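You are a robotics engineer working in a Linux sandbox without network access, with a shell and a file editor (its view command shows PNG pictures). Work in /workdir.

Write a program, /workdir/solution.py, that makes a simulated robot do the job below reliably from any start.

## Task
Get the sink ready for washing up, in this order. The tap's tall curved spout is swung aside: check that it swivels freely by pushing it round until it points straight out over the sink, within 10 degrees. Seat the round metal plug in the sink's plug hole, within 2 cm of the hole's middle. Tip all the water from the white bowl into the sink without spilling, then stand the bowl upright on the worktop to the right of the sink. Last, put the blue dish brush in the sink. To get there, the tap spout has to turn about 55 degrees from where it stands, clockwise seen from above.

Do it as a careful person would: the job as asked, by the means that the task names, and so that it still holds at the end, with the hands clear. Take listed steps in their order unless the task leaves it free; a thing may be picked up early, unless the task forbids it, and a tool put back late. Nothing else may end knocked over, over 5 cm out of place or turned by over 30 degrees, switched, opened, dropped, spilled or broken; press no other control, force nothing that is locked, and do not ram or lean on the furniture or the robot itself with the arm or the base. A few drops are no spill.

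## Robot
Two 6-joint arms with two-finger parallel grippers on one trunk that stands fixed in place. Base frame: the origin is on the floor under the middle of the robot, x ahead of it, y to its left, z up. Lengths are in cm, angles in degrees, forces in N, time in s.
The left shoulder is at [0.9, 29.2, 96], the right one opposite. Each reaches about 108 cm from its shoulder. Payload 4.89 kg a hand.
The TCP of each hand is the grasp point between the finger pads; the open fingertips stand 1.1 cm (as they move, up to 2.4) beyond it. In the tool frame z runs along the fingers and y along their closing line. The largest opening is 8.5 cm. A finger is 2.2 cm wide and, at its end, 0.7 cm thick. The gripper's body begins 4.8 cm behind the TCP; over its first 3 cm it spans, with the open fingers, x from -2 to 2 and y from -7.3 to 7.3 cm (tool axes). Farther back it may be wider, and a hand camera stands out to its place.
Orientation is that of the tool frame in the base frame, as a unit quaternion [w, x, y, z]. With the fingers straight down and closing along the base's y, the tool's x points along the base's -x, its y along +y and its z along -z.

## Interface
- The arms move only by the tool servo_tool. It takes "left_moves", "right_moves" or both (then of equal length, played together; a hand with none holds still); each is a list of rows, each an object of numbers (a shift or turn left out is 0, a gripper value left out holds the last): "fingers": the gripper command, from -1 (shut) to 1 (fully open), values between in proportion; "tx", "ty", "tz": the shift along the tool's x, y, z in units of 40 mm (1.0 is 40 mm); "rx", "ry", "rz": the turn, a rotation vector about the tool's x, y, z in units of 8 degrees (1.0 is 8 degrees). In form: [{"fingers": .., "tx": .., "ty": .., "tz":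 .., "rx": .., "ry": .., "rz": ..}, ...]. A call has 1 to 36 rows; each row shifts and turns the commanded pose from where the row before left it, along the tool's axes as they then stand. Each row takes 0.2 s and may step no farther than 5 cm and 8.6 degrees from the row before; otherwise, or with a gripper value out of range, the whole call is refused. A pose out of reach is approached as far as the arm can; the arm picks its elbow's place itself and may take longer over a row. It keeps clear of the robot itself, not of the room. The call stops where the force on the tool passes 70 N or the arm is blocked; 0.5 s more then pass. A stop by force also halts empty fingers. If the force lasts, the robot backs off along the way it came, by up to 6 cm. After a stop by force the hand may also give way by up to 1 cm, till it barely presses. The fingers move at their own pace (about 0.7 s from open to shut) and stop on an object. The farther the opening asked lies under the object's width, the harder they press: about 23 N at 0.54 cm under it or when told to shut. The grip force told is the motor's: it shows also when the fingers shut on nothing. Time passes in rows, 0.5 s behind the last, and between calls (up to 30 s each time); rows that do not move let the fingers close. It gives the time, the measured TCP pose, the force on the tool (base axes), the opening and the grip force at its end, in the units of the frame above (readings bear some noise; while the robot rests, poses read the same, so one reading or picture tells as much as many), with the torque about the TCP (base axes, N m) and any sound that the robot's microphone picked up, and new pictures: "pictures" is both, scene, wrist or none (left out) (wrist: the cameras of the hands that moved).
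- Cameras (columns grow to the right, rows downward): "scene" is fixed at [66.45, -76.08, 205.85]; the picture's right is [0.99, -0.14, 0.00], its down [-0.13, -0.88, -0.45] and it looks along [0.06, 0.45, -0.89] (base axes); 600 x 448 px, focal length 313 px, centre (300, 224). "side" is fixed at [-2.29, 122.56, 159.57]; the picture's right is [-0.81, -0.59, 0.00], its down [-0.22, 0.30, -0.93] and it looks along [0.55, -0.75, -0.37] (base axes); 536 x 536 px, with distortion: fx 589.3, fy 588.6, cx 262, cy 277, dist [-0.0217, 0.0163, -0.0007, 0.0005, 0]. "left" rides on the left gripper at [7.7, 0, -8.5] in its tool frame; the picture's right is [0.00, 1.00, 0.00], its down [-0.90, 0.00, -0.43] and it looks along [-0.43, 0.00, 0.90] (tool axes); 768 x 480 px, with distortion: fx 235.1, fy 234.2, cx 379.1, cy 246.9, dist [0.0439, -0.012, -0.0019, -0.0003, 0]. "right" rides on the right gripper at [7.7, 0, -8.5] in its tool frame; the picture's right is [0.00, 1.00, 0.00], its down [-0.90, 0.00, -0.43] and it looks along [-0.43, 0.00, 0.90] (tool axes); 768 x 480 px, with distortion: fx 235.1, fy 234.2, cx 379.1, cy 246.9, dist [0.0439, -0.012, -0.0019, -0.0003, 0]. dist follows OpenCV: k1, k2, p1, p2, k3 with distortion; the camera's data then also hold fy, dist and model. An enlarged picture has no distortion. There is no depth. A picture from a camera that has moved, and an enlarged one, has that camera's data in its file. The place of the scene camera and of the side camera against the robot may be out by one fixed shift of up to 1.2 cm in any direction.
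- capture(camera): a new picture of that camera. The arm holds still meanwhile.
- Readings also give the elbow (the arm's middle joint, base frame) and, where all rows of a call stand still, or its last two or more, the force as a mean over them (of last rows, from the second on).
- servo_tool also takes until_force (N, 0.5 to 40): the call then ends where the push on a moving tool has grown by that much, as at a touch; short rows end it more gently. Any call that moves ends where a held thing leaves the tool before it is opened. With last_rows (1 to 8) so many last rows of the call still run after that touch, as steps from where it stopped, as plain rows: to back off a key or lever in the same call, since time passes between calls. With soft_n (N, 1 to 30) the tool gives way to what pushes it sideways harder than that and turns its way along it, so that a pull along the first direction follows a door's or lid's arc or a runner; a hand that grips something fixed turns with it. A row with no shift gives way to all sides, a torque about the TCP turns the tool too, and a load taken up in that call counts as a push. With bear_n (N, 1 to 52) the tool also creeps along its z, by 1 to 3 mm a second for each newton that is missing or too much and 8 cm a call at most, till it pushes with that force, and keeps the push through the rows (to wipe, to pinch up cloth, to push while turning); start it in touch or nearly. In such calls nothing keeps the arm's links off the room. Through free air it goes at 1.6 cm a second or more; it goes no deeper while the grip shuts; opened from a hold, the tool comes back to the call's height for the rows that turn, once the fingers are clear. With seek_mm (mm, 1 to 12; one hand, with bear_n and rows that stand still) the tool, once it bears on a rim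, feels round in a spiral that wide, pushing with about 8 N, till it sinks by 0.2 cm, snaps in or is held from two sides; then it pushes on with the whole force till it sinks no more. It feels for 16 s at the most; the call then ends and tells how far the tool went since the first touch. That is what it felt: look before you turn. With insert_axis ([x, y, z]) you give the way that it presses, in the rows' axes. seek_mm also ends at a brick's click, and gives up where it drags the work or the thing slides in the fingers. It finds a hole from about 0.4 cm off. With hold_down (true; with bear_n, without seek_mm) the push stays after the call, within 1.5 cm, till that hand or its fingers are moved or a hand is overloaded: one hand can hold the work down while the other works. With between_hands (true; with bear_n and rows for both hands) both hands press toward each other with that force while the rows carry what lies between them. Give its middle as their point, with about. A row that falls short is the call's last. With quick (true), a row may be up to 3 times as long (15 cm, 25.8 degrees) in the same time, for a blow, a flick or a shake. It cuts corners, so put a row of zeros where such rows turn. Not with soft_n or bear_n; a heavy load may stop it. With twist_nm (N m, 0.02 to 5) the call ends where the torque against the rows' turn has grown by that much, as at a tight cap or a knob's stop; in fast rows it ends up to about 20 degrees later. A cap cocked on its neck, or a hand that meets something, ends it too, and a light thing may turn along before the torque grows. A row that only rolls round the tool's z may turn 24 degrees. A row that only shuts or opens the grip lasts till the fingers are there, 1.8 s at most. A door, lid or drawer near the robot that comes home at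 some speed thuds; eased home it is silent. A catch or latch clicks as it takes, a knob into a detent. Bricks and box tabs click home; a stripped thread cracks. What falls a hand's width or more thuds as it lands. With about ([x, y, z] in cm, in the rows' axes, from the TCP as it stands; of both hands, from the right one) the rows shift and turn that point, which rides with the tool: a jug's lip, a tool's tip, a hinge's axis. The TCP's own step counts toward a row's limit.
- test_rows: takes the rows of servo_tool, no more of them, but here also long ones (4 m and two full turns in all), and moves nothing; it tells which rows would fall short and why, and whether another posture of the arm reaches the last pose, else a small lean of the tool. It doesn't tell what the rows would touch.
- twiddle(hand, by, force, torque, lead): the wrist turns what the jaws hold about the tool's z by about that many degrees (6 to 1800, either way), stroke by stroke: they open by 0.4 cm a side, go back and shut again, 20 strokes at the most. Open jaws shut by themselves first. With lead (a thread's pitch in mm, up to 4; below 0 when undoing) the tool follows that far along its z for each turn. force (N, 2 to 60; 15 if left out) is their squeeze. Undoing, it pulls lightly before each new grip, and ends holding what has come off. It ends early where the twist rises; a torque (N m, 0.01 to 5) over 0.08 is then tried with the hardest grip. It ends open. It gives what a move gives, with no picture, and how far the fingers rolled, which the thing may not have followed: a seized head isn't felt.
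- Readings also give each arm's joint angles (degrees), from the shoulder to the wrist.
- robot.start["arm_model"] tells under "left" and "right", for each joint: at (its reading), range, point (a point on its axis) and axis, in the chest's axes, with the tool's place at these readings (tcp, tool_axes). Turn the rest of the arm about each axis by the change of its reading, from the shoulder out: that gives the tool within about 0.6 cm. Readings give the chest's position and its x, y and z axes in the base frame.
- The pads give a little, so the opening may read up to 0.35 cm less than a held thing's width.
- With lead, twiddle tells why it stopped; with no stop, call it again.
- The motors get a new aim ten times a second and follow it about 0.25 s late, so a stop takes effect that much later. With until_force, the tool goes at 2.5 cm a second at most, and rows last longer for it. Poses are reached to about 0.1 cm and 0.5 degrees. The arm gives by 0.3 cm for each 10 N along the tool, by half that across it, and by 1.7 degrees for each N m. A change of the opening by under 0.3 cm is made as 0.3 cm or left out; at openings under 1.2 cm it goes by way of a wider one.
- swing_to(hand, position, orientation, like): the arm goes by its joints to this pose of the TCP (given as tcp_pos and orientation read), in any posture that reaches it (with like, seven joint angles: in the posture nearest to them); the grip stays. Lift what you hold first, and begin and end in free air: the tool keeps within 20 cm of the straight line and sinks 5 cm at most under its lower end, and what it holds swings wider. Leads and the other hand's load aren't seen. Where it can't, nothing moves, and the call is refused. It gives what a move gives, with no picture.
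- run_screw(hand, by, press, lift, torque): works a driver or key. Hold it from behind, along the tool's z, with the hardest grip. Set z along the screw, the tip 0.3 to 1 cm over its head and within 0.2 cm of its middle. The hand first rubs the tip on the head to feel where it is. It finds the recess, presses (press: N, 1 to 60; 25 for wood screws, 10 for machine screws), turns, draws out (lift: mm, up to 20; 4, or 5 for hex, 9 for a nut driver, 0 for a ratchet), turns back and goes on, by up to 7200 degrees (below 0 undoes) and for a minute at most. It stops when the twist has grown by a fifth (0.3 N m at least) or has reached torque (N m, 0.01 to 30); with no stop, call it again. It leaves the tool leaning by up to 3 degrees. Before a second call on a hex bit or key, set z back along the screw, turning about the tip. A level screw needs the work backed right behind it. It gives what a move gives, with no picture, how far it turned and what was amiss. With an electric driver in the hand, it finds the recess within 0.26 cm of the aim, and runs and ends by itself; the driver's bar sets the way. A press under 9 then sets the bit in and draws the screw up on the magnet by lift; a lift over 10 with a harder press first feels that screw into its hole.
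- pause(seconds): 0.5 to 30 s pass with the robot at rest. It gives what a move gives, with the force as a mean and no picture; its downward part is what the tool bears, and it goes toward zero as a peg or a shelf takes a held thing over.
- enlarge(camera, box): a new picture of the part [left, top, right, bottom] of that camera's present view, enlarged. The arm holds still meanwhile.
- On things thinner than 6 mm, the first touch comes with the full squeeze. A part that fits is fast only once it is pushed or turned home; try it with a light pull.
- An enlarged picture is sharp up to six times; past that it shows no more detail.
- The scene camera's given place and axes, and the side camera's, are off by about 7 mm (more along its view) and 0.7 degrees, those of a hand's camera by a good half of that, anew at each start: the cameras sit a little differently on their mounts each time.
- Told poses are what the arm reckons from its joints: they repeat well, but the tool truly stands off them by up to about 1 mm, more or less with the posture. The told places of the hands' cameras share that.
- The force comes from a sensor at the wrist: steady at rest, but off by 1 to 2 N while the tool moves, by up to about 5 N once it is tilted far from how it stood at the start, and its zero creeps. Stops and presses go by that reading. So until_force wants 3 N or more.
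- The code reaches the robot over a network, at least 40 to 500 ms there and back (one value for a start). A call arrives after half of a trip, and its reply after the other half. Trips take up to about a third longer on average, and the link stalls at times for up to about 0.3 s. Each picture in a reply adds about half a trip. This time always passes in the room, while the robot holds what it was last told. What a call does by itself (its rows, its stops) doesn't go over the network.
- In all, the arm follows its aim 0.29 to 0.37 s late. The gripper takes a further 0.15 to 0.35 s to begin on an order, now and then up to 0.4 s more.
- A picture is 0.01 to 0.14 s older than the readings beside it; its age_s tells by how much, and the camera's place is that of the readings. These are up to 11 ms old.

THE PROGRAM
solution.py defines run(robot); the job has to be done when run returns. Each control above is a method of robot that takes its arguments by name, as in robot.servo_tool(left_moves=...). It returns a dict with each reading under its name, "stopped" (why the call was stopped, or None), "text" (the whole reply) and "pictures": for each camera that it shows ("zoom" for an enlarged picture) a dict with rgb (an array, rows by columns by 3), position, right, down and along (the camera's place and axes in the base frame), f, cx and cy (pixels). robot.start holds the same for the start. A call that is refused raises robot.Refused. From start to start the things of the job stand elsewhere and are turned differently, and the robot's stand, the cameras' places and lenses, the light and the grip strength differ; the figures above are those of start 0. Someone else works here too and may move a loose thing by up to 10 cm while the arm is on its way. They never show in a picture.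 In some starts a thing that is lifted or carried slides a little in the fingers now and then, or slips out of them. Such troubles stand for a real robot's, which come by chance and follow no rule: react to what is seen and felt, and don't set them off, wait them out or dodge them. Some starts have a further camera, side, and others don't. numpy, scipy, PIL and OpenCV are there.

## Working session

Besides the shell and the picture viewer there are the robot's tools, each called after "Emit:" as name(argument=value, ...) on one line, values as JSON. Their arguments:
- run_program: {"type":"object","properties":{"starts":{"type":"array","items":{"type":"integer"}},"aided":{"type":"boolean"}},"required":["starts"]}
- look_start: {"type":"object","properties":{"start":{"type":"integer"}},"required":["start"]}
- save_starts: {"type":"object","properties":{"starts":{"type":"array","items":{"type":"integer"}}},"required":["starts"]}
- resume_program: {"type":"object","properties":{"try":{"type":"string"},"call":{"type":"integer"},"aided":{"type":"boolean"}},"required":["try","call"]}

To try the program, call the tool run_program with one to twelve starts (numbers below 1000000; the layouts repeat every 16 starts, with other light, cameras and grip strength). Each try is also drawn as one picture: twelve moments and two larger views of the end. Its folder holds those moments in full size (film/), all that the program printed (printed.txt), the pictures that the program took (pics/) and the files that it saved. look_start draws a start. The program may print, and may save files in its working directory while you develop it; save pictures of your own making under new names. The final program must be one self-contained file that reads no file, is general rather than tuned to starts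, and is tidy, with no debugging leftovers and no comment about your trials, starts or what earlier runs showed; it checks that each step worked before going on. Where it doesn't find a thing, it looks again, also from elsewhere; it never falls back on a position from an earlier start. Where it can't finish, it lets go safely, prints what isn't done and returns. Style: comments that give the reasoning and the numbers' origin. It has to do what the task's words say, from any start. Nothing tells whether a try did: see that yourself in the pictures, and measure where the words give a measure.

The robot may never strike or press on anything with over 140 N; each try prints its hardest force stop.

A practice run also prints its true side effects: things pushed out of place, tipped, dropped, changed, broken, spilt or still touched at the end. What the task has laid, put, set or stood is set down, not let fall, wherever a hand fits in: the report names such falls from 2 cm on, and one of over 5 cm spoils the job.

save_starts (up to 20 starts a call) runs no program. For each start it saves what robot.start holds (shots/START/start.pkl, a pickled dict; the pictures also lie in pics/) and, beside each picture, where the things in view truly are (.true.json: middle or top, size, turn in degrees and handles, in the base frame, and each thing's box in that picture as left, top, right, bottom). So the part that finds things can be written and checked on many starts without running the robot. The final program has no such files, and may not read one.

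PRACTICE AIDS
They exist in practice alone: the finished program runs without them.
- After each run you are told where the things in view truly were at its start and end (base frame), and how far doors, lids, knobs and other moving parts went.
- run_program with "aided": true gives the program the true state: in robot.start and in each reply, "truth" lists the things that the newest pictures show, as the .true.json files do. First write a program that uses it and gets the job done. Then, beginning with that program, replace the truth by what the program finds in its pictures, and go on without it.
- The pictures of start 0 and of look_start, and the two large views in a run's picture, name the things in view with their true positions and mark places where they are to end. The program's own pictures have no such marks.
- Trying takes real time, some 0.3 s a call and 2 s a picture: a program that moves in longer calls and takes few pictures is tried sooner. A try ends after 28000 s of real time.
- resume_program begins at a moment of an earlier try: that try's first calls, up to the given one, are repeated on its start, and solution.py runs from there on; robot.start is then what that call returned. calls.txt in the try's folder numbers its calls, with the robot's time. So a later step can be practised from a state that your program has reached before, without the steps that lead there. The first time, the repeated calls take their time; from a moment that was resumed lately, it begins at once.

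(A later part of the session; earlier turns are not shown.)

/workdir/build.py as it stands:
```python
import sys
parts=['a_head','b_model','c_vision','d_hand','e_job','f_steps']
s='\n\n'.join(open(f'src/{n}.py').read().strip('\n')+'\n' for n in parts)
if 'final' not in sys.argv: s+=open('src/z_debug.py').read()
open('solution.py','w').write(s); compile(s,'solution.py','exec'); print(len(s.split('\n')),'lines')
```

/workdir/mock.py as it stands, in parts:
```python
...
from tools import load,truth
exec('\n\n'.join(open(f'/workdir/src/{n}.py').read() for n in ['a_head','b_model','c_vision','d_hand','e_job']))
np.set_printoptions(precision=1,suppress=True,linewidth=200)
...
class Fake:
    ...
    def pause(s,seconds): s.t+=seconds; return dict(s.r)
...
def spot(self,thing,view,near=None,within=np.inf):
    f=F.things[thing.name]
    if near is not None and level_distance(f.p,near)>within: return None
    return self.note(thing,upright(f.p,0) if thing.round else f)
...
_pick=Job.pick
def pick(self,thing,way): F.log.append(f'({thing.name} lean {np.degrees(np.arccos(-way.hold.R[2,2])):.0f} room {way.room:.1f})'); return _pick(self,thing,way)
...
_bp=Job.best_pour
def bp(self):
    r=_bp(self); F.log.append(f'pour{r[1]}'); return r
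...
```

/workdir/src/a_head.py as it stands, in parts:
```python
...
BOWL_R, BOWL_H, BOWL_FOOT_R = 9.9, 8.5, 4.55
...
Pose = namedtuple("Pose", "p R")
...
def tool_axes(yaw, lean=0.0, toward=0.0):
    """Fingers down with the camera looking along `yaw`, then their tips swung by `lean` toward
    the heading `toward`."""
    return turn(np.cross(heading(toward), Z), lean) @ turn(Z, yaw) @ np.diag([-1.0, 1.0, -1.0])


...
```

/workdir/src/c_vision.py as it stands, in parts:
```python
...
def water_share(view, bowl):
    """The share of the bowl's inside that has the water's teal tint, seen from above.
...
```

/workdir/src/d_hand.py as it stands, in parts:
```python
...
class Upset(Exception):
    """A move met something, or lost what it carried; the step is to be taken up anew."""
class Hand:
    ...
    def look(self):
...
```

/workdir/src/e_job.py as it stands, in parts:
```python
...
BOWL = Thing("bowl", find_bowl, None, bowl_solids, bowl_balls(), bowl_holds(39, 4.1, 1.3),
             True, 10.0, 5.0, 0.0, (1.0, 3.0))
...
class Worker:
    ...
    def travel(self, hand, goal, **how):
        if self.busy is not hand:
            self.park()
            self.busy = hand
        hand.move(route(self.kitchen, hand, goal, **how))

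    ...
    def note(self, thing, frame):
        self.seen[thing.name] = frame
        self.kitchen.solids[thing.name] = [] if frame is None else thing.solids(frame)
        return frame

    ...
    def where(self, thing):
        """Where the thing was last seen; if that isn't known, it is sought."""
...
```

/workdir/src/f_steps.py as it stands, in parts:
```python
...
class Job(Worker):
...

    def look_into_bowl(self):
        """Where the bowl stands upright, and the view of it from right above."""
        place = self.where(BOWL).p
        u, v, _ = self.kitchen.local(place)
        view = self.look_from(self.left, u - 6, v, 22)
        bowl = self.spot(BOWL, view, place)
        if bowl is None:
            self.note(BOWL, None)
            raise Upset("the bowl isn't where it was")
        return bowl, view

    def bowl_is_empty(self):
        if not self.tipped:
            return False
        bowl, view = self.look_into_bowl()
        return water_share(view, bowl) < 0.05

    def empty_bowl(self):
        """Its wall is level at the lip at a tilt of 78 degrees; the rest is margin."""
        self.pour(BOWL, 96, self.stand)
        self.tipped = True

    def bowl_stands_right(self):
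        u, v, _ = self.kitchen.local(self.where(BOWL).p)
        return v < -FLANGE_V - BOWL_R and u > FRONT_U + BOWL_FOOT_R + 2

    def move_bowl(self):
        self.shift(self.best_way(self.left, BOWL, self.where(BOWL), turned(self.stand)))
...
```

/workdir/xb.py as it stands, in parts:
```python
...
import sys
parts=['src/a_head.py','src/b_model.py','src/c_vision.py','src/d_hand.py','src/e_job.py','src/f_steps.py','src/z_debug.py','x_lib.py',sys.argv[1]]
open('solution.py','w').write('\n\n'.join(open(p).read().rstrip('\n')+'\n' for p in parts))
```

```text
        s.frame=upright(np.array(T['kitchen sink plug hole']['top'])+17*Z,0)
        g=lambda k: upright(np.r_[T[k]['centre'][:2],91.],T[k]['yaw'])
        s.things={'plug':g('plug'),'bowl':g('washing-up bowl'),'brush':g('dish brush')}
        s.bottle=s.frame.p+[BOT[n],-39,0]; s.spout=55.; s.held={}; s.min=99; s.log=[]
        if rng is not None:
            k=Kitchen(s.frame)
            name=rng.choice(list(s.things))
            for _ in range(500):
                f=s.things[name]; f=shifted(f,rng.uniform(4,10)*heading(rng.uniform(0,360)))
                B={'plug':PLUG,'bowl':BOWL,'brush':BRUSH}
                k.solids={o:B[o].solids(x) for o,x in s.things.items() if o!=name}; k.solids['bottle']=[Solid(s.bottle,s.bottle,2.9,20)]
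                k.solids['sponge']=[Solid(k.at(5,-65),k.at(10,-65),3.5,3.2)]
                b=B[name].balls; P=f.p+b[:,:3]@f.R.T; q=k.local(P)
                if (k.distance(P)-b[:,3]).min()>0.5 and q[:,0].min()>FRONT_U and np.all((np.abs(q[:,1])>27)|(q[:,0]<-26)): s.things[name]=f; s.log.append(f'moved {name} to {k.local(f.p)}'); break
    def servo_tool(s,left_moves=None,right_moves=None,until_force=None):
        h='left' if left_moves else 'right'; rows=left_moves or right_moves; assert 1<=len(rows)<=36
        w,x,y,z=s.r[h+'_orientation']; P=Pose(np.array(s.r[h+'_tcp_pos'],float),Rotation.from_quat([x,y,z,w]).as_matrix()); stop=None
        s.calls+=1; s.t+=0.8
        for r in rows:
            d=np.array([r.get(k,0) for k in('tx','ty','tz')])*4; w=np.array([r.get(k,0) for k in('rx','ry','rz')])*8
            assert np.linalg.norm(d)<=5 and np.linalg.norm(w)<=8.6,(d,w)
            P=compose(P,Pose(d,Rotation.from_rotvec(w,degrees=True).as_matrix())); s.t+=.2
            if 'fingers' in r:
                gap=(r['fingers']+1)/2*8.52
                if gap<0.1:
                    for n,f in s.things.items():
                        if np.linalg.norm(f.p-P.p)<(11 if n=='bowl' else 6): s.held[h]=(n,compose(invert(P),f)); gap=1.9
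                elif h in s.held:
                    n=s.held.pop(h)[0]; f=s.things[n]; s.things[n]=upright([*f.p[:2],91 if f.p[2]>85 else 74],bearing(f.R[:,0])); s.log.append(f'{h[0]}:{n}->{Kitchen(s.frame).local(f.p)[:2]}')
                s.r[h+'_finger_gap']=gap
            if h in s.held:
                n,rel=s.held[h]; f=s.things[n]=compose(P,rel)
                if until_force and f.p[2]<(74 if Kitchen(s.frame).inside_basin(f.p)>0 else 91): stop='touch'; break
        if until_force==15:
            q=P.p+P.R@[-2.2,0,.6]-s.frame.p-[20.5,0,0]; s.spout=wrap(bearing(q)-180); s.log.append(f'{h[0]}:spout->{s.spout:.0f}')
        x,y,z,w=Rotation.from_matrix(P.R).as_quat(); s.r[h+'_tcp_pos']=list(P.p); s.r[h+'_orientation']=[w,x,y,z]; s.r['stopped']=stop
        return dict(s.r)
    def pause(s,seconds): s.t+=seconds; return dict(s.r)
def fakelook(self): F.looks+=1; return None
Hand.look=fakelook
find_sink=lambda v:F.frame
find_hole=lambda v,k:F.frame.p-17*Z
find_spout=lambda v,k:F.spout
find_bottle=lambda v,p:upright(F.bottle,0)
water_in=lambda v,f:False
def find_clutter(v,P):
    q=P-F.frame.p; return P[((q[:,1]<-66)&(q[:,0]<-1.4))|((abs(q[:,0]-7.7)<5)&(abs(q[:,1]+65)<3.5))|((q[:,0]>F.bottle[0]-F.frame.p[0]-3)&(abs(q[:,1]+39)<3.5))]
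def spot(self,thing,view,near=None,within=np.inf):
    f=F.things[thing.name]
    if near is not None and level_distance(f.p,near)>within: return None
    return self.note(thing,upright(f.p,0) if thing.round else f)
Job.spot=spot
_route=route
def route(k,h,g,**how):
    p=_route(k,h,g,**how); sl=k.slack(h.arm,p,h.gap(),h.load)
    if sl<1.5: F.log.append(f'[{h.name[0]} route {sl:.1f} to {k.local(g.p)}]')
    return p
_pick=Job.pick
def pick(self,thing,way): F.log.append(f'({thing.name} lean {np.degrees(np.arccos(-way.hold.R[2,2])):.0f} room {way.room:.1f})'); return _pick(self,thing,way)
Job.pick=pick
_bp=Job.best_pour
def bp(self):
    r=_bp(self); F.log.append(f'pour{r[1]}'); return r
Job.best_pour=bp
if __name__=='__main__':
    seeds=[int(a) for a in sys.argv[1:]] or range(16)
    for n in seeds:
        F=Fake(n%16,np.random.default_rng(n) if n>15 else None); F.looks=0; t=time.process_time(); run(F)
        print(n,f'cpu {time.process_time()-t:.0f} sim {F.t:.0f} calls {F.calls} looks {F.looks}',' '.join(F.log),flush=True)
```

```bash
cd /workdir && python3 - <<'EOF'
s=open('mock.py').read()
s=s.replace("'e_job']","'e_job','f_steps']")
s=s.replace("if gap<0.1:","if gap<3.7:").replace("gap=1.9\n","gap=max(1.9,gap+.3)\n")
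s=s.replace("s.r[h+'_finger_gap']=gap","s.r[h+'_finger_gap']=gap; s.r[h+'_gripper_force']=20*(h in s.held)")
s=s.replace("def pause(s,seconds): s.t+=seconds; return dict(s.r)","def pause(s,seconds): s.t+=seconds; return dict(s.r,**{h+'_mean force':[0,0,-7*(h in s.held)] for h in('left','right')})")
s=s.replace("water_in=lambda v,f:False","water_share=lambda v,f:0\nseal_share=lambda v,h:float(np.linalg.norm(F.things['plug'].p-h)>1)")
s=s.replace("def spot(self,thing,view,near=None,within=np.inf):","def spot(self,thing,view,near=None,within=14):")
s=s.replace("def pick(self,thing,way): F.log.append(f'({thing.name} lean","def pick(self,way): F.log.append(f'({way.thing.name} lean").replace("_pick(self,thing,way)","_pick(self,way)")
s=s.replace("def bp(self):\n    r=_bp(self); F.log.append(f'pour{r[1]}')","def bp(self,*a):\n    r=_bp(self,*a); F.log.append(f'pour{r[1:]}')")
open('mock.py','w').write(s)
EOF
(python3 mock.py 0 1 2 3 4 5 6 7 > my/m1.txt 2>&1 & python3 mock.py 8 9 10 11 12 13 14 15 > my/m2.txt 2>&1; wait); cat my/m1.txt my/m2.txt | cut -c1-520
```

```text
0 cpu 4 sim 430 calls 115 looks 24 l:spout->-0 (plug lean 10 room 3.5) r:plug->[-26. -33.] (plug lean 26 room 3.3) l:plug->[ 0. -0.] pour(-90, -11.0, 4) (bowl lean 64 room 2.2) l:bowl->[-14.1  34.8] pour(-90, -11.0, 4) (bowl lean 39 room 2.7) l:bowl->[  5. -48.] [l route -31.7 to [ -1. -48.  22.]] (brush lean 0 room 3.4) [l route -31.7 to [-21.9 -42.7  13.1]] l:brush->[-9.5  0. ]
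1 cpu 3 sim 436 calls 117 looks 24 r:spout->-1 (plug lean 26 room 3.5) l:plug->[-0.  0.] (brush lean 0 room 3.5) r:brush->[-29.5 -14. ] pour(-90, -11.0, 4) (bowl lean 64 room 2.2) l:bowl->[ 2.1 43.9] pour(-90, -11.0, 4) (bowl lean 39 room 3.5) l:bowl->[-19. -42.] [l route -0.0 to [-25. -42.  22.]] (brush lean 0 room 3.4) [l route -0.0 to [-29.5 -17.5  13.1]] l:brush->[-9.5  0. ]
2 cpu 4 sim 438 calls 115 looks 24 r:spout->-1 (plug lean 0 room 3.5) r:plug->[-20. -36.] (plug lean 26 room 3.5) l:plug->[ 0. -0.] pour(-90, -11.0, 4) (bowl lean 64 room 2.2) l:bowl->[ 5.  41.9] pour(-100, -11.0, 4) (bowl lean 39 room 3.5) l:bowl->[-13. -42.] [l route -13.8 to [-19. -42.  22.]] (brush lean 0 room 3.4) [l route -13.8 to [-29.4 -30.9  13.1]] l:brush->[-9.5 -0. ]
3 cpu 3 sim 412 calls 112 looks 24 l:spout->-0 (plug lean 26 room 3.3) l:plug->[ 0. -0.] (brush lean 0 room 3.5) r:brush->[-29.5 -14. ] pour(-90, -11.0, 4) (bowl lean 64 room 2.2) l:bowl->[-0.9 37.4] pour(-90, -11.0, 4) (bowl lean 39 room 3.5) l:bowl->[-19. -42.] (brush lean 0 room 3.4) l:brush->[-9.5  0. ]
4 cpu 5 sim 426 calls 113 looks 24 r:spout->-1 (plug lean 10 room 3.3) r:plug->[-23. -39.] (plug lean 26 room 3.4) l:plug->[ 0. -0.] pour(-90, -11.0, 4) (bowl lean 64 room 2.3) l:bowl->[-18.  49.] pour(-90, -11.0, 4) (bowl lean 39 room 3.5) l:bowl->[-19. -48.] [l route -8.5 to [-25. -48.  22.]] (brush lean 24 room 2.3) [l route -8.5 to [-31.6 -32.8  12.2]] l:brush->[-9.5  4. ]
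5 cpu 2 sim 430 calls 114 looks 24 r:spout->-1 (plug lean 26 room 3.5) l:plug->[ 0. -0.] (brush lean 0 room 3.5) r:brush->[-29.5 -14. ] pour(-90, -11.0, 4) (bowl lean 64 room 2.8) l:bowl->[-23.3  34.7] pour(-90, -11.0, 4) (bowl lean 39 room 3.5) l:bowl->[-19. -42.] [l route 0.0 to [-25. -42.  22.]] (brush lean 0 room 3.4) [l route 0.0 to [-29.5 -17.5  13.1]] l:brush->[-9.5  0. ]
6 cpu 4 sim 470 calls 129 looks 27 r:spout->1 (plug lean 0 room 3.5) r:plug->[-26. -36.] (plug lean 26 room 3.5) l:plug->[0. 0.] (brush lean 0 room 3.5) r:brush->[-29.5 -14. ] pour(-90, -11.0, 4) (bowl lean 64 room 2.2) l:bowl->[-16.9  49.8] pour(-100, -11.0, 4) (bowl lean 39 room 3.5) l:bowl->[-19. -42.] [l route -5.7 to [-25. -42.  22.]] (brush lean 0 room 3.4) [l route -5.7 to [-29.5 -17.5  13.1]] l:brush->[-9.5  0. ]
7 cpu 4 sim 442 calls 118 looks 24 r:spout->-1 (plug lean 0 room 3.5) r:plug->[-20. -36.] (plug lean 26 room 3.5) l:plug->[ 0. -0.] pour(-90, -11.0, 4) (bowl lean 64 room 2.7) l:bowl->[-19.8  41.9] pour(-90, -11.0, 4) (bowl lean 39 room 3.4) l:bowl->[-10. -51.] [l route -22.9 to [-16. -51.  22.]] (brush lean 24 room 3.5) [l route -22.9 to [-29.3 -43.2  12.2]] l:brush->[-9.5  4. ]
8 cpu 4 sim 430 calls 114 looks 24 r:spout->-1 (plug lean 18 room 3.5) r:plug->[-26. -39.] (plug lean 26 room 3.5) l:plug->[ 0. -0.] pour(-90, -11.0, 4) (bowl lean 64 room 2.2) l:bowl->[-8.9 40.7] pour(-100, -11.0, 4) (bowl lean 39 room 3.5) l:bowl->[-16. -51.] [l route -23.5 to [-22. -51.  22.]] (brush lean 24 room 2.2) [l route -23.5 to [-19.9 -31.9  12.2]] l:brush->[-9.5  4. ]
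9 cpu 4 sim 473 calls 128 looks 27 r:spout->1 (plug lean 0 room 3.5) r:plug->[-26. -33.] (plug lean 26 room 3.5) l:plug->[0. 0.] (brush lean 0 room 3.5) r:brush->[-29.5 -14. ] pour(-90, -11.0, 4) (bowl lean 64 room 3.5) l:bowl->[-22.6  54.5] pour(-100, -11.0, 4) (bowl lean 39 room 3.5) l:bowl->[-19. -42.] [l route -5.8 to [-25. -42.  22.]] (brush lean 0 room 3.4) [l route -5.8 to [-29.5 -17.5  13.1]] l:brush->[-9.5  0. ]
10 cpu 4 sim 440 calls 117 looks 24 r:spout->-1 (plug lean 0 room 3.5) r:plug->[-26. -45.] (plug lean 26 room 3.5) l:plug->[ 0. -0.] pour(-90, -11.0, 4) (bowl lean 64 room 2.2) l:bowl->[-2.3 39.1] pour(-100, -11.0, 4) (bowl lean 39 room 3.5) l:bowl->[-16. -54.] [l route -28.0 to [-22. -54.  22.]] (brush lean 24 room 2.6) [l route -28.0 to [-23.3 -35.5  12.2]] l:brush->[-9.5  4. ]
11 cpu 5 sim 490 calls 132 looks 27 r:spout->-1 (plug lean 10 room 3.5) r:plug->[-26. -33.] (plug lean 26 room 3.5) l:plug->[-0.  0.] (brush lean 0 room 3.5) r:brush->[-29.5 -14. ] pour(-90, -11.0, 4) (bowl lean 64 room 2.2) l:bowl->[-0.1 43.9] pour(-90, -11.0, 4) (bowl lean 39 room 3.5) l:bowl->[-19. -42.] [l route 0.0 to [-25. -42.  22.]] (brush lean 0 room 3.4) [l route 0.0 to [-29.5 -17.5  13.1]] l:brush->[-9.5 -0. ]
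12 cpu 4 sim 459 calls 127 looks 27 r:spout->-1 (plug lean 10 room 3.5) r:plug->[-26. -36.] (plug lean 26 room 3.5) l:plug->[ 0. -0.] (brush lean 0 room 3.5) r:brush->[-29.5 -14. ] pour(-90, -11.0, 4) (bowl lean 64 room 2.2) l:bowl->[-5.6 41. ] pour(-100, -11.0, 4) (bowl lean 39 room 3.5) l:bowl->[-19. -42.] [l route -7.0 to [-25. -42.  22.]] (brush lean 0 room 3.4) [l route -7.0 to [-29.5 -17.5  13.1]] l:brush->[-9.5  0. ]
13 cpu 4 sim 435 calls 116 looks 24 r:spout->-1 (plug lean 0 room 3.5) r:plug->[-26. -42.] (plug lean 26 room 3.5) l:plug->[-0.  0.] pour(-90, -11.0, 4) (bowl lean 64 room 2.2) l:bowl->[ 0. 39.] pour(-90, -11.0, 4) (bowl lean 39 room 3.5) l:bowl->[-13. -48.] [l route -15.2 to [-19. -48.  22.]] (brush lean 24 room 2.3) [l route -15.2 to [-25.9 -33.2  12.2]] l:brush->[-9.5  4. ]
14 cpu 3 sim 424 calls 115 looks 24 r:spout->-1 (plug lean 26 room 3.5) l:plug->[-0.  0.] (brush lean 0 room 3.5) r:brush->[-29.5 -14. ] pour(-90, -11.0, 4) (bowl lean 64 room 3.5) l:bowl->[-26.2  37.4] pour(-90, -11.0, 4) (bowl lean 39 room 3.5) l:bowl->[-19. -42.] [l route 0.0 to [-25. -42.  22.]] (brush lean 0 room 3.4) [l route 0.0 to [-29.5 -17.5  13.1]] l:brush->[-9.5  0. ]
15 cpu 4 sim 431 calls 114 looks 24 r:spout->-1 (plug lean 0 room 3.5) r:plug->[-26. -42.] (plug lean 26 room 3.5) l:plug->[ 0. -0.] pour(-90, -11.0, 4) (bowl lean 64 room 3.1) l:bowl->[-25.2  45.9] pour(-90, -11.0, 4) (bowl lean 39 room 3.5) l:bowl->[  2. -42.] [l route -26.4 to [ -4. -42.  22.]] (brush lean 12 room 3.5) [l route -26.4 to [-18.3 -39.7  12.9]] l:brush->[-9.5  4. ]
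```

```bash
cd /workdir && python3 - <<'EOF'
p='src/f_steps.py'; s=open(p).read()
a=s.index('    def look_into_bowl'); b=s.index('    def empty_bowl')
s=s[:a]+'''    def bowl_is_empty(self):
        """Seen steeply enough for all of its bottom to show, 30 cm before the camera."""
        if not self.tipped:
            return False
        place = self.where(BOWL).p
        outward = self.left.arm.outward(place)
        R = tool_axes(outward, 32, outward)
        self.travel(self.left, Pose(place + BOWL_H / 2 * Z - R @ [4.0, 0, 22.0], R))
        view = self.left.look()
        bowl = self.spot(BOWL, view, place)
        if bowl is None:
            self.note(BOWL, None)
            raise Upset("the bowl isn't where it was")
        return water_share(view, bowl) < 0.05

'''+s[b:]
open(p,'w').write(s)
EOF
(python3 mock.py 0 1 2 3 4 5 6 7 > my/m1.txt 2>&1 & python3 mock.py 8 9 10 11 12 13 14 15 > my/m2.txt 2>&1; wait); cat my/m1.txt my/m2.txt | grep -o "^[0-9]* cpu\|\[. route[^]]*\]\|Not done.*\|Stopped.*" | tr '\n' ' '; python3 build.py
```

```text
0 cpu [l route -7.1 to [ -2.2 -43.9  25. ] [l route -7.1 to [-21.9 -42.7  13.1] 1 cpu 2 cpu 3 cpu 4 cpu 5 cpu 6 cpu 7 cpu 8 cpu 9 cpu 10 cpu [l route 0.2 to [-22.  -48.3  25. ] [l route 0.2 to [-23.3 -35.5  12.2] 11 cpu 12 cpu 13 cpu 14 cpu 15 cpu [l route -1.7 to [ -5.1 -37.8  25. ] [l route -1.7 to [-18.3 -39.7  12.9] 1484 lines
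```

Emit:
run_program(starts=[6,1,3,4], aided=true)

```text
start 6: the program ran to its end; ended at 253 s after 87 calls; force stops 0; side effects: none; picture: runs/014_start6/film.png
truly, at the start (base frame, cm): tap spout middle [108.3, 13.6, 118.2], turned to 55.0 degrees (shut 0.0, open 60.0); plug middle [83.9, -24.5, 92.3], turned 97.0 degrees; kitchen sink plug hole top [92.3, 20.0, 74.0], turned -90.0 degrees; washing-up bowl middle [75.4, 69.8, 95.2], turned 9.0 degrees; sink bowl middle [89.5, 20.0, 75.2], turned -90.0 degrees; right worktop top [88.8, -47.3, 91.0], turned -90.0 degrees; dish brush middle [73.6, -39.7, 93.0], turned 13.0 degrees; sink bowl inside top [89.3, 20.0, 74.0], turned -90.0 degrees
truly, at the end (base frame, cm): tap spout middle [105.0, 20.1, 118.2], turned to -0.8 degrees (shut 0.0, open 60.0); plug middle [83.9, -24.5, 92.3], turned 97.0 degrees; kitchen sink plug hole top [92.3, 20.0, 74.0], turned -90.0 degrees; washing-up bowl middle [75.4, 69.8, 95.2], turned 9.0 degrees; sink bowl middle [89.5, 20.0, 75.2], turned -90.0 degrees; right worktop top [88.8, -47.3, 91.0], turned -90.0 degrees; dish brush middle [73.6, -39.7, 93.0], turned 13.0 degrees; sink bowl inside top [89.3, 20.0, 74.0], turned -90.0 degrees
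truly, parts that move: tap spout turns from 0 (shut) to 60 (open) degrees: 55 at the start, -0.8 to 55 on the way, -0.8 at the end; tap lever turns from 0 (shut) to 40 (open) degrees: -0 at the start, -0 to -0 on the way, -0 at the end; top drawer slides from 0 (shut) to 475 (open) mm: 0 at the start, 0 to 0 on the way, 0 at the end
Taking it up anew: the plug isn't where it was
Taking it up anew: the fingers missed the plug
Taking it up anew: the plug has been moved
Taking it up anew: the fingers missed the plug
Taking it up anew: the plug has been moved
Taking it up anew: the fingers missed the plug
Taking it up anew: the plug has been moved
Taking it up anew: the plug has been moved
Stopped at seating the plug: it didn't come right in 8 tries.
Not done: seating the plug; making room for the bowl; tipping out most of the water; tipping out the rest; standing the bowl right of the sink; putting the brush in the sink; checking the plug again; checking the spout again

start 1: the program ran to its end; ended at 484 s after 151 calls; force stops 0; side effects: none; picture: runs/014_start1/film.png
truly, at the start (base frame, cm): tap spout middle [103.3, 13.6, 118.2], turned to 55.0 degrees (shut 0.0, open 60.0); plug middle [73.9, -17.5, 92.3], turned -50.0 degrees; kitchen sink plug hole top [87.3, 20.0, 74.0], turned -90.0 degrees; washing-up bowl middle [89.4, 63.9, 95.2], turned 111.0 degrees; sink bowl middle [84.5, 20.0, 75.2], turned -90.0 degrees; right worktop top [83.8, -47.3, 91.0], turned -90.0 degrees; dish brush middle [69.5, -30.2, 93.0], turned -4.0 degrees; sink bowl inside top [84.3, 20.0, 74.0], turned -90.0 degrees
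truly, at the end (base frame, cm): tap spout middle [100.0, 19.9, 118.2], turned to 0.6 degrees (shut 0.0, open 60.0); plug middle [87.4, 20.1, 75.3], turned 40.0 degrees; kitchen sink plug hole top [87.3, 20.0, 74.0], turned -90.0 degrees; washing-up bowl middle [68.6, -22.1, 95.2], turned 49.0 degrees; sink bowl middle [84.5, 20.0, 75.2], turned -90.0 degrees; right worktop top [83.8, -47.3, 91.0], turned -90.0 degrees; dish brush middle [77.5, 20.3, 76.0], turned 90.0 degrees; sink bowl inside top [84.3, 20.0, 74.0], turned -90.0 degrees
truly, parts that move: tap spout turns from 0 (shut) to 60 (open) degrees: 55 at the start, 0.6 to 55 on the way, 0.6 at the end; tap lever turns from 0 (shut) to 40 (open) degrees: -0 at the start, -0 to -0 on the way, -0 at the end; top drawer slides from 0 (shut) to 475 (open) mm: 0 at the start, 0 to 0 on the way, 0 at the end; right sink cupboard door turns from 0 (shut) to 94 (open) degrees: 0 at the start, 0 to 0 on the way, 0 at the end

start 3: the program ran to its end; ended at 331 s after 102 calls; force stops 0; side effects: none; picture: runs/014_start3/film.png
truly, at the start (base frame, cm): tap spout middle [103.3, 18.6, 118.2], turned to 55.0 degrees (shut 0.0, open 60.0); plug middle [84.7, -8.1, 92.3], turned 121.0 degrees; kitchen sink plug hole top [87.3, 25.0, 74.0], turned -90.0 degrees; washing-up bowl middle [86.4, 62.4, 95.2], turned 61.0 degrees; sink bowl middle [84.5, 25.0, 75.2], turned -90.0 degrees; right worktop top [83.8, -42.3, 91.0], turned -90.0 degrees; dish brush middle [65.8, -22.9, 93.0], turned 177.0 degrees; sink bowl inside top [84.3, 25.0, 74.0], turned -90.0 degrees
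truly, at the end (base frame, cm): tap spout middle [100.0, 25.1, 118.2], turned to -0.9 degrees (shut 0.0, open 60.0); plug middle [87.3, 25.5, 75.3], turned -150.0 degrees; kitchen sink plug hole top [87.3, 25.0, 74.0], turned -90.0 degrees; washing-up bowl middle [86.4, 62.4, 95.2], turned 61.0 degrees; sink bowl middle [84.5, 25.0, 75.2], turned -90.0 degrees; right worktop top [83.8, -42.3, 91.0], turned -90.0 degrees; dish brush middle [57.5, 11.7, 93.0], turned 90.0 degrees; sink bowl inside top [84.3, 25.0, 74.0], turned -90.0 degrees
truly, parts that move: tap spout turns from 0 (shut) to 60 (open) degrees: 55 at the start, -0.9 to 55 on the way, -0.9 at the end; tap lever turns from 0 (shut) to 40 (open) degrees: -0 at the start, -0 to -0 on the way, -0 at the end; top drawer slides from 0 (shut) to 475 (open) mm: 0 at the start, 0 to 0 on the way, 0 at the end
Taking it up anew: the bowl isn't where it was
Taking it up anew: the bowl isn't where it was
Taking it up anew: the bowl isn't where it was
Taking it up anew: the bowl isn't where it was
Taking it up anew: the bowl isn't where it was
Taking it up anew: the bowl isn't where it was
Taking it up anew: the bowl isn't where it was
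Taking it up anew: the bowl isn't where it was
Stopped at tipping out most of the water: it didn't come right in 8 tries.
Not done: tipping out most of the water; tipping out the rest; standing the bowl right of the sink; putting the brush in the sink; checking the plug again; checking the spout again

start 4: the program ran to its end; ended at 428 s after 141 calls; force stops 0; side effects: suds bowl was dropped, not set down; picture: runs/014_start4/film.png
truly, at the start (base frame, cm): tap spout middle [103.3, 13.6, 118.2], turned to 55.0 degrees (shut 0.0, open 60.0); plug middle [94.1, -29.2, 92.3], turned -55.0 degrees; kitchen sink plug hole top [87.3, 20.0, 74.0], turned -90.0 degrees; washing-up bowl middle [69.3, 69.0, 95.2], turned 157.0 degrees; sink bowl middle [84.5, 20.0, 75.2], turned -90.0 degrees; right worktop top [83.8, -47.3, 91.0], turned -90.0 degrees; dish brush middle [64.1, -11.2, 93.0], turned 11.0 degrees; sink bowl inside top [84.3, 20.0, 74.0], turned -90.0 degrees
truly, at the end (base frame, cm): tap spout middle [100.0, 20.1, 118.2], turned to -0.8 degrees (shut 0.0, open 60.0); plug middle [87.4, 20.2, 75.3], turned -24.0 degrees; kitchen sink plug hole top [87.3, 20.0, 74.0], turned -90.0 degrees; washing-up bowl middle [77.2, 31.7, 78.2], turned 56.0 degrees; sink bowl middle [84.5, 20.0, 75.2], turned -90.0 degrees; right worktop top [83.8, -47.3, 91.0], turned -90.0 degrees; dish brush middle [64.1, -11.2, 93.0], turned 11.0 degrees; sink bowl inside top [84.3, 20.0, 74.0], turned -90.0 degrees
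truly, parts that move: tap spout turns from 0 (shut) to 60 (open) degrees: 55 at the start, -0.8 to 55 on the way, -0.8 at the end; tap lever turns from 0 (shut) to 40 (open) degrees: -0 at the start, -0 to -0 on the way, -0 at the end; top drawer slides from 0 (shut) to 475 (open) mm: 0 at the start, 0 to 0 on the way, 0 at the end; second drawer slides from 0 (shut) to 475 (open) mm: 0 at the start, 0 to 0 on the way, 0 at the end
Taking it up anew: the fingers missed the plug
Taking it up anew: the fingers missed the plug
Taking it up anew: the fingers missed the plug
Taking it up anew: the left hand was stopped: stopped in row 13 (left hand): the held thing left the tool; the commanded pose is now the measured one
Stopped at tipping out most of the water: the bowl isn't to be found.
Not done: tipping out most of the water; tipping out the rest; standing the bowl right of the sink; putting the brush in the sink; checking the plug again; checking the spout again
```

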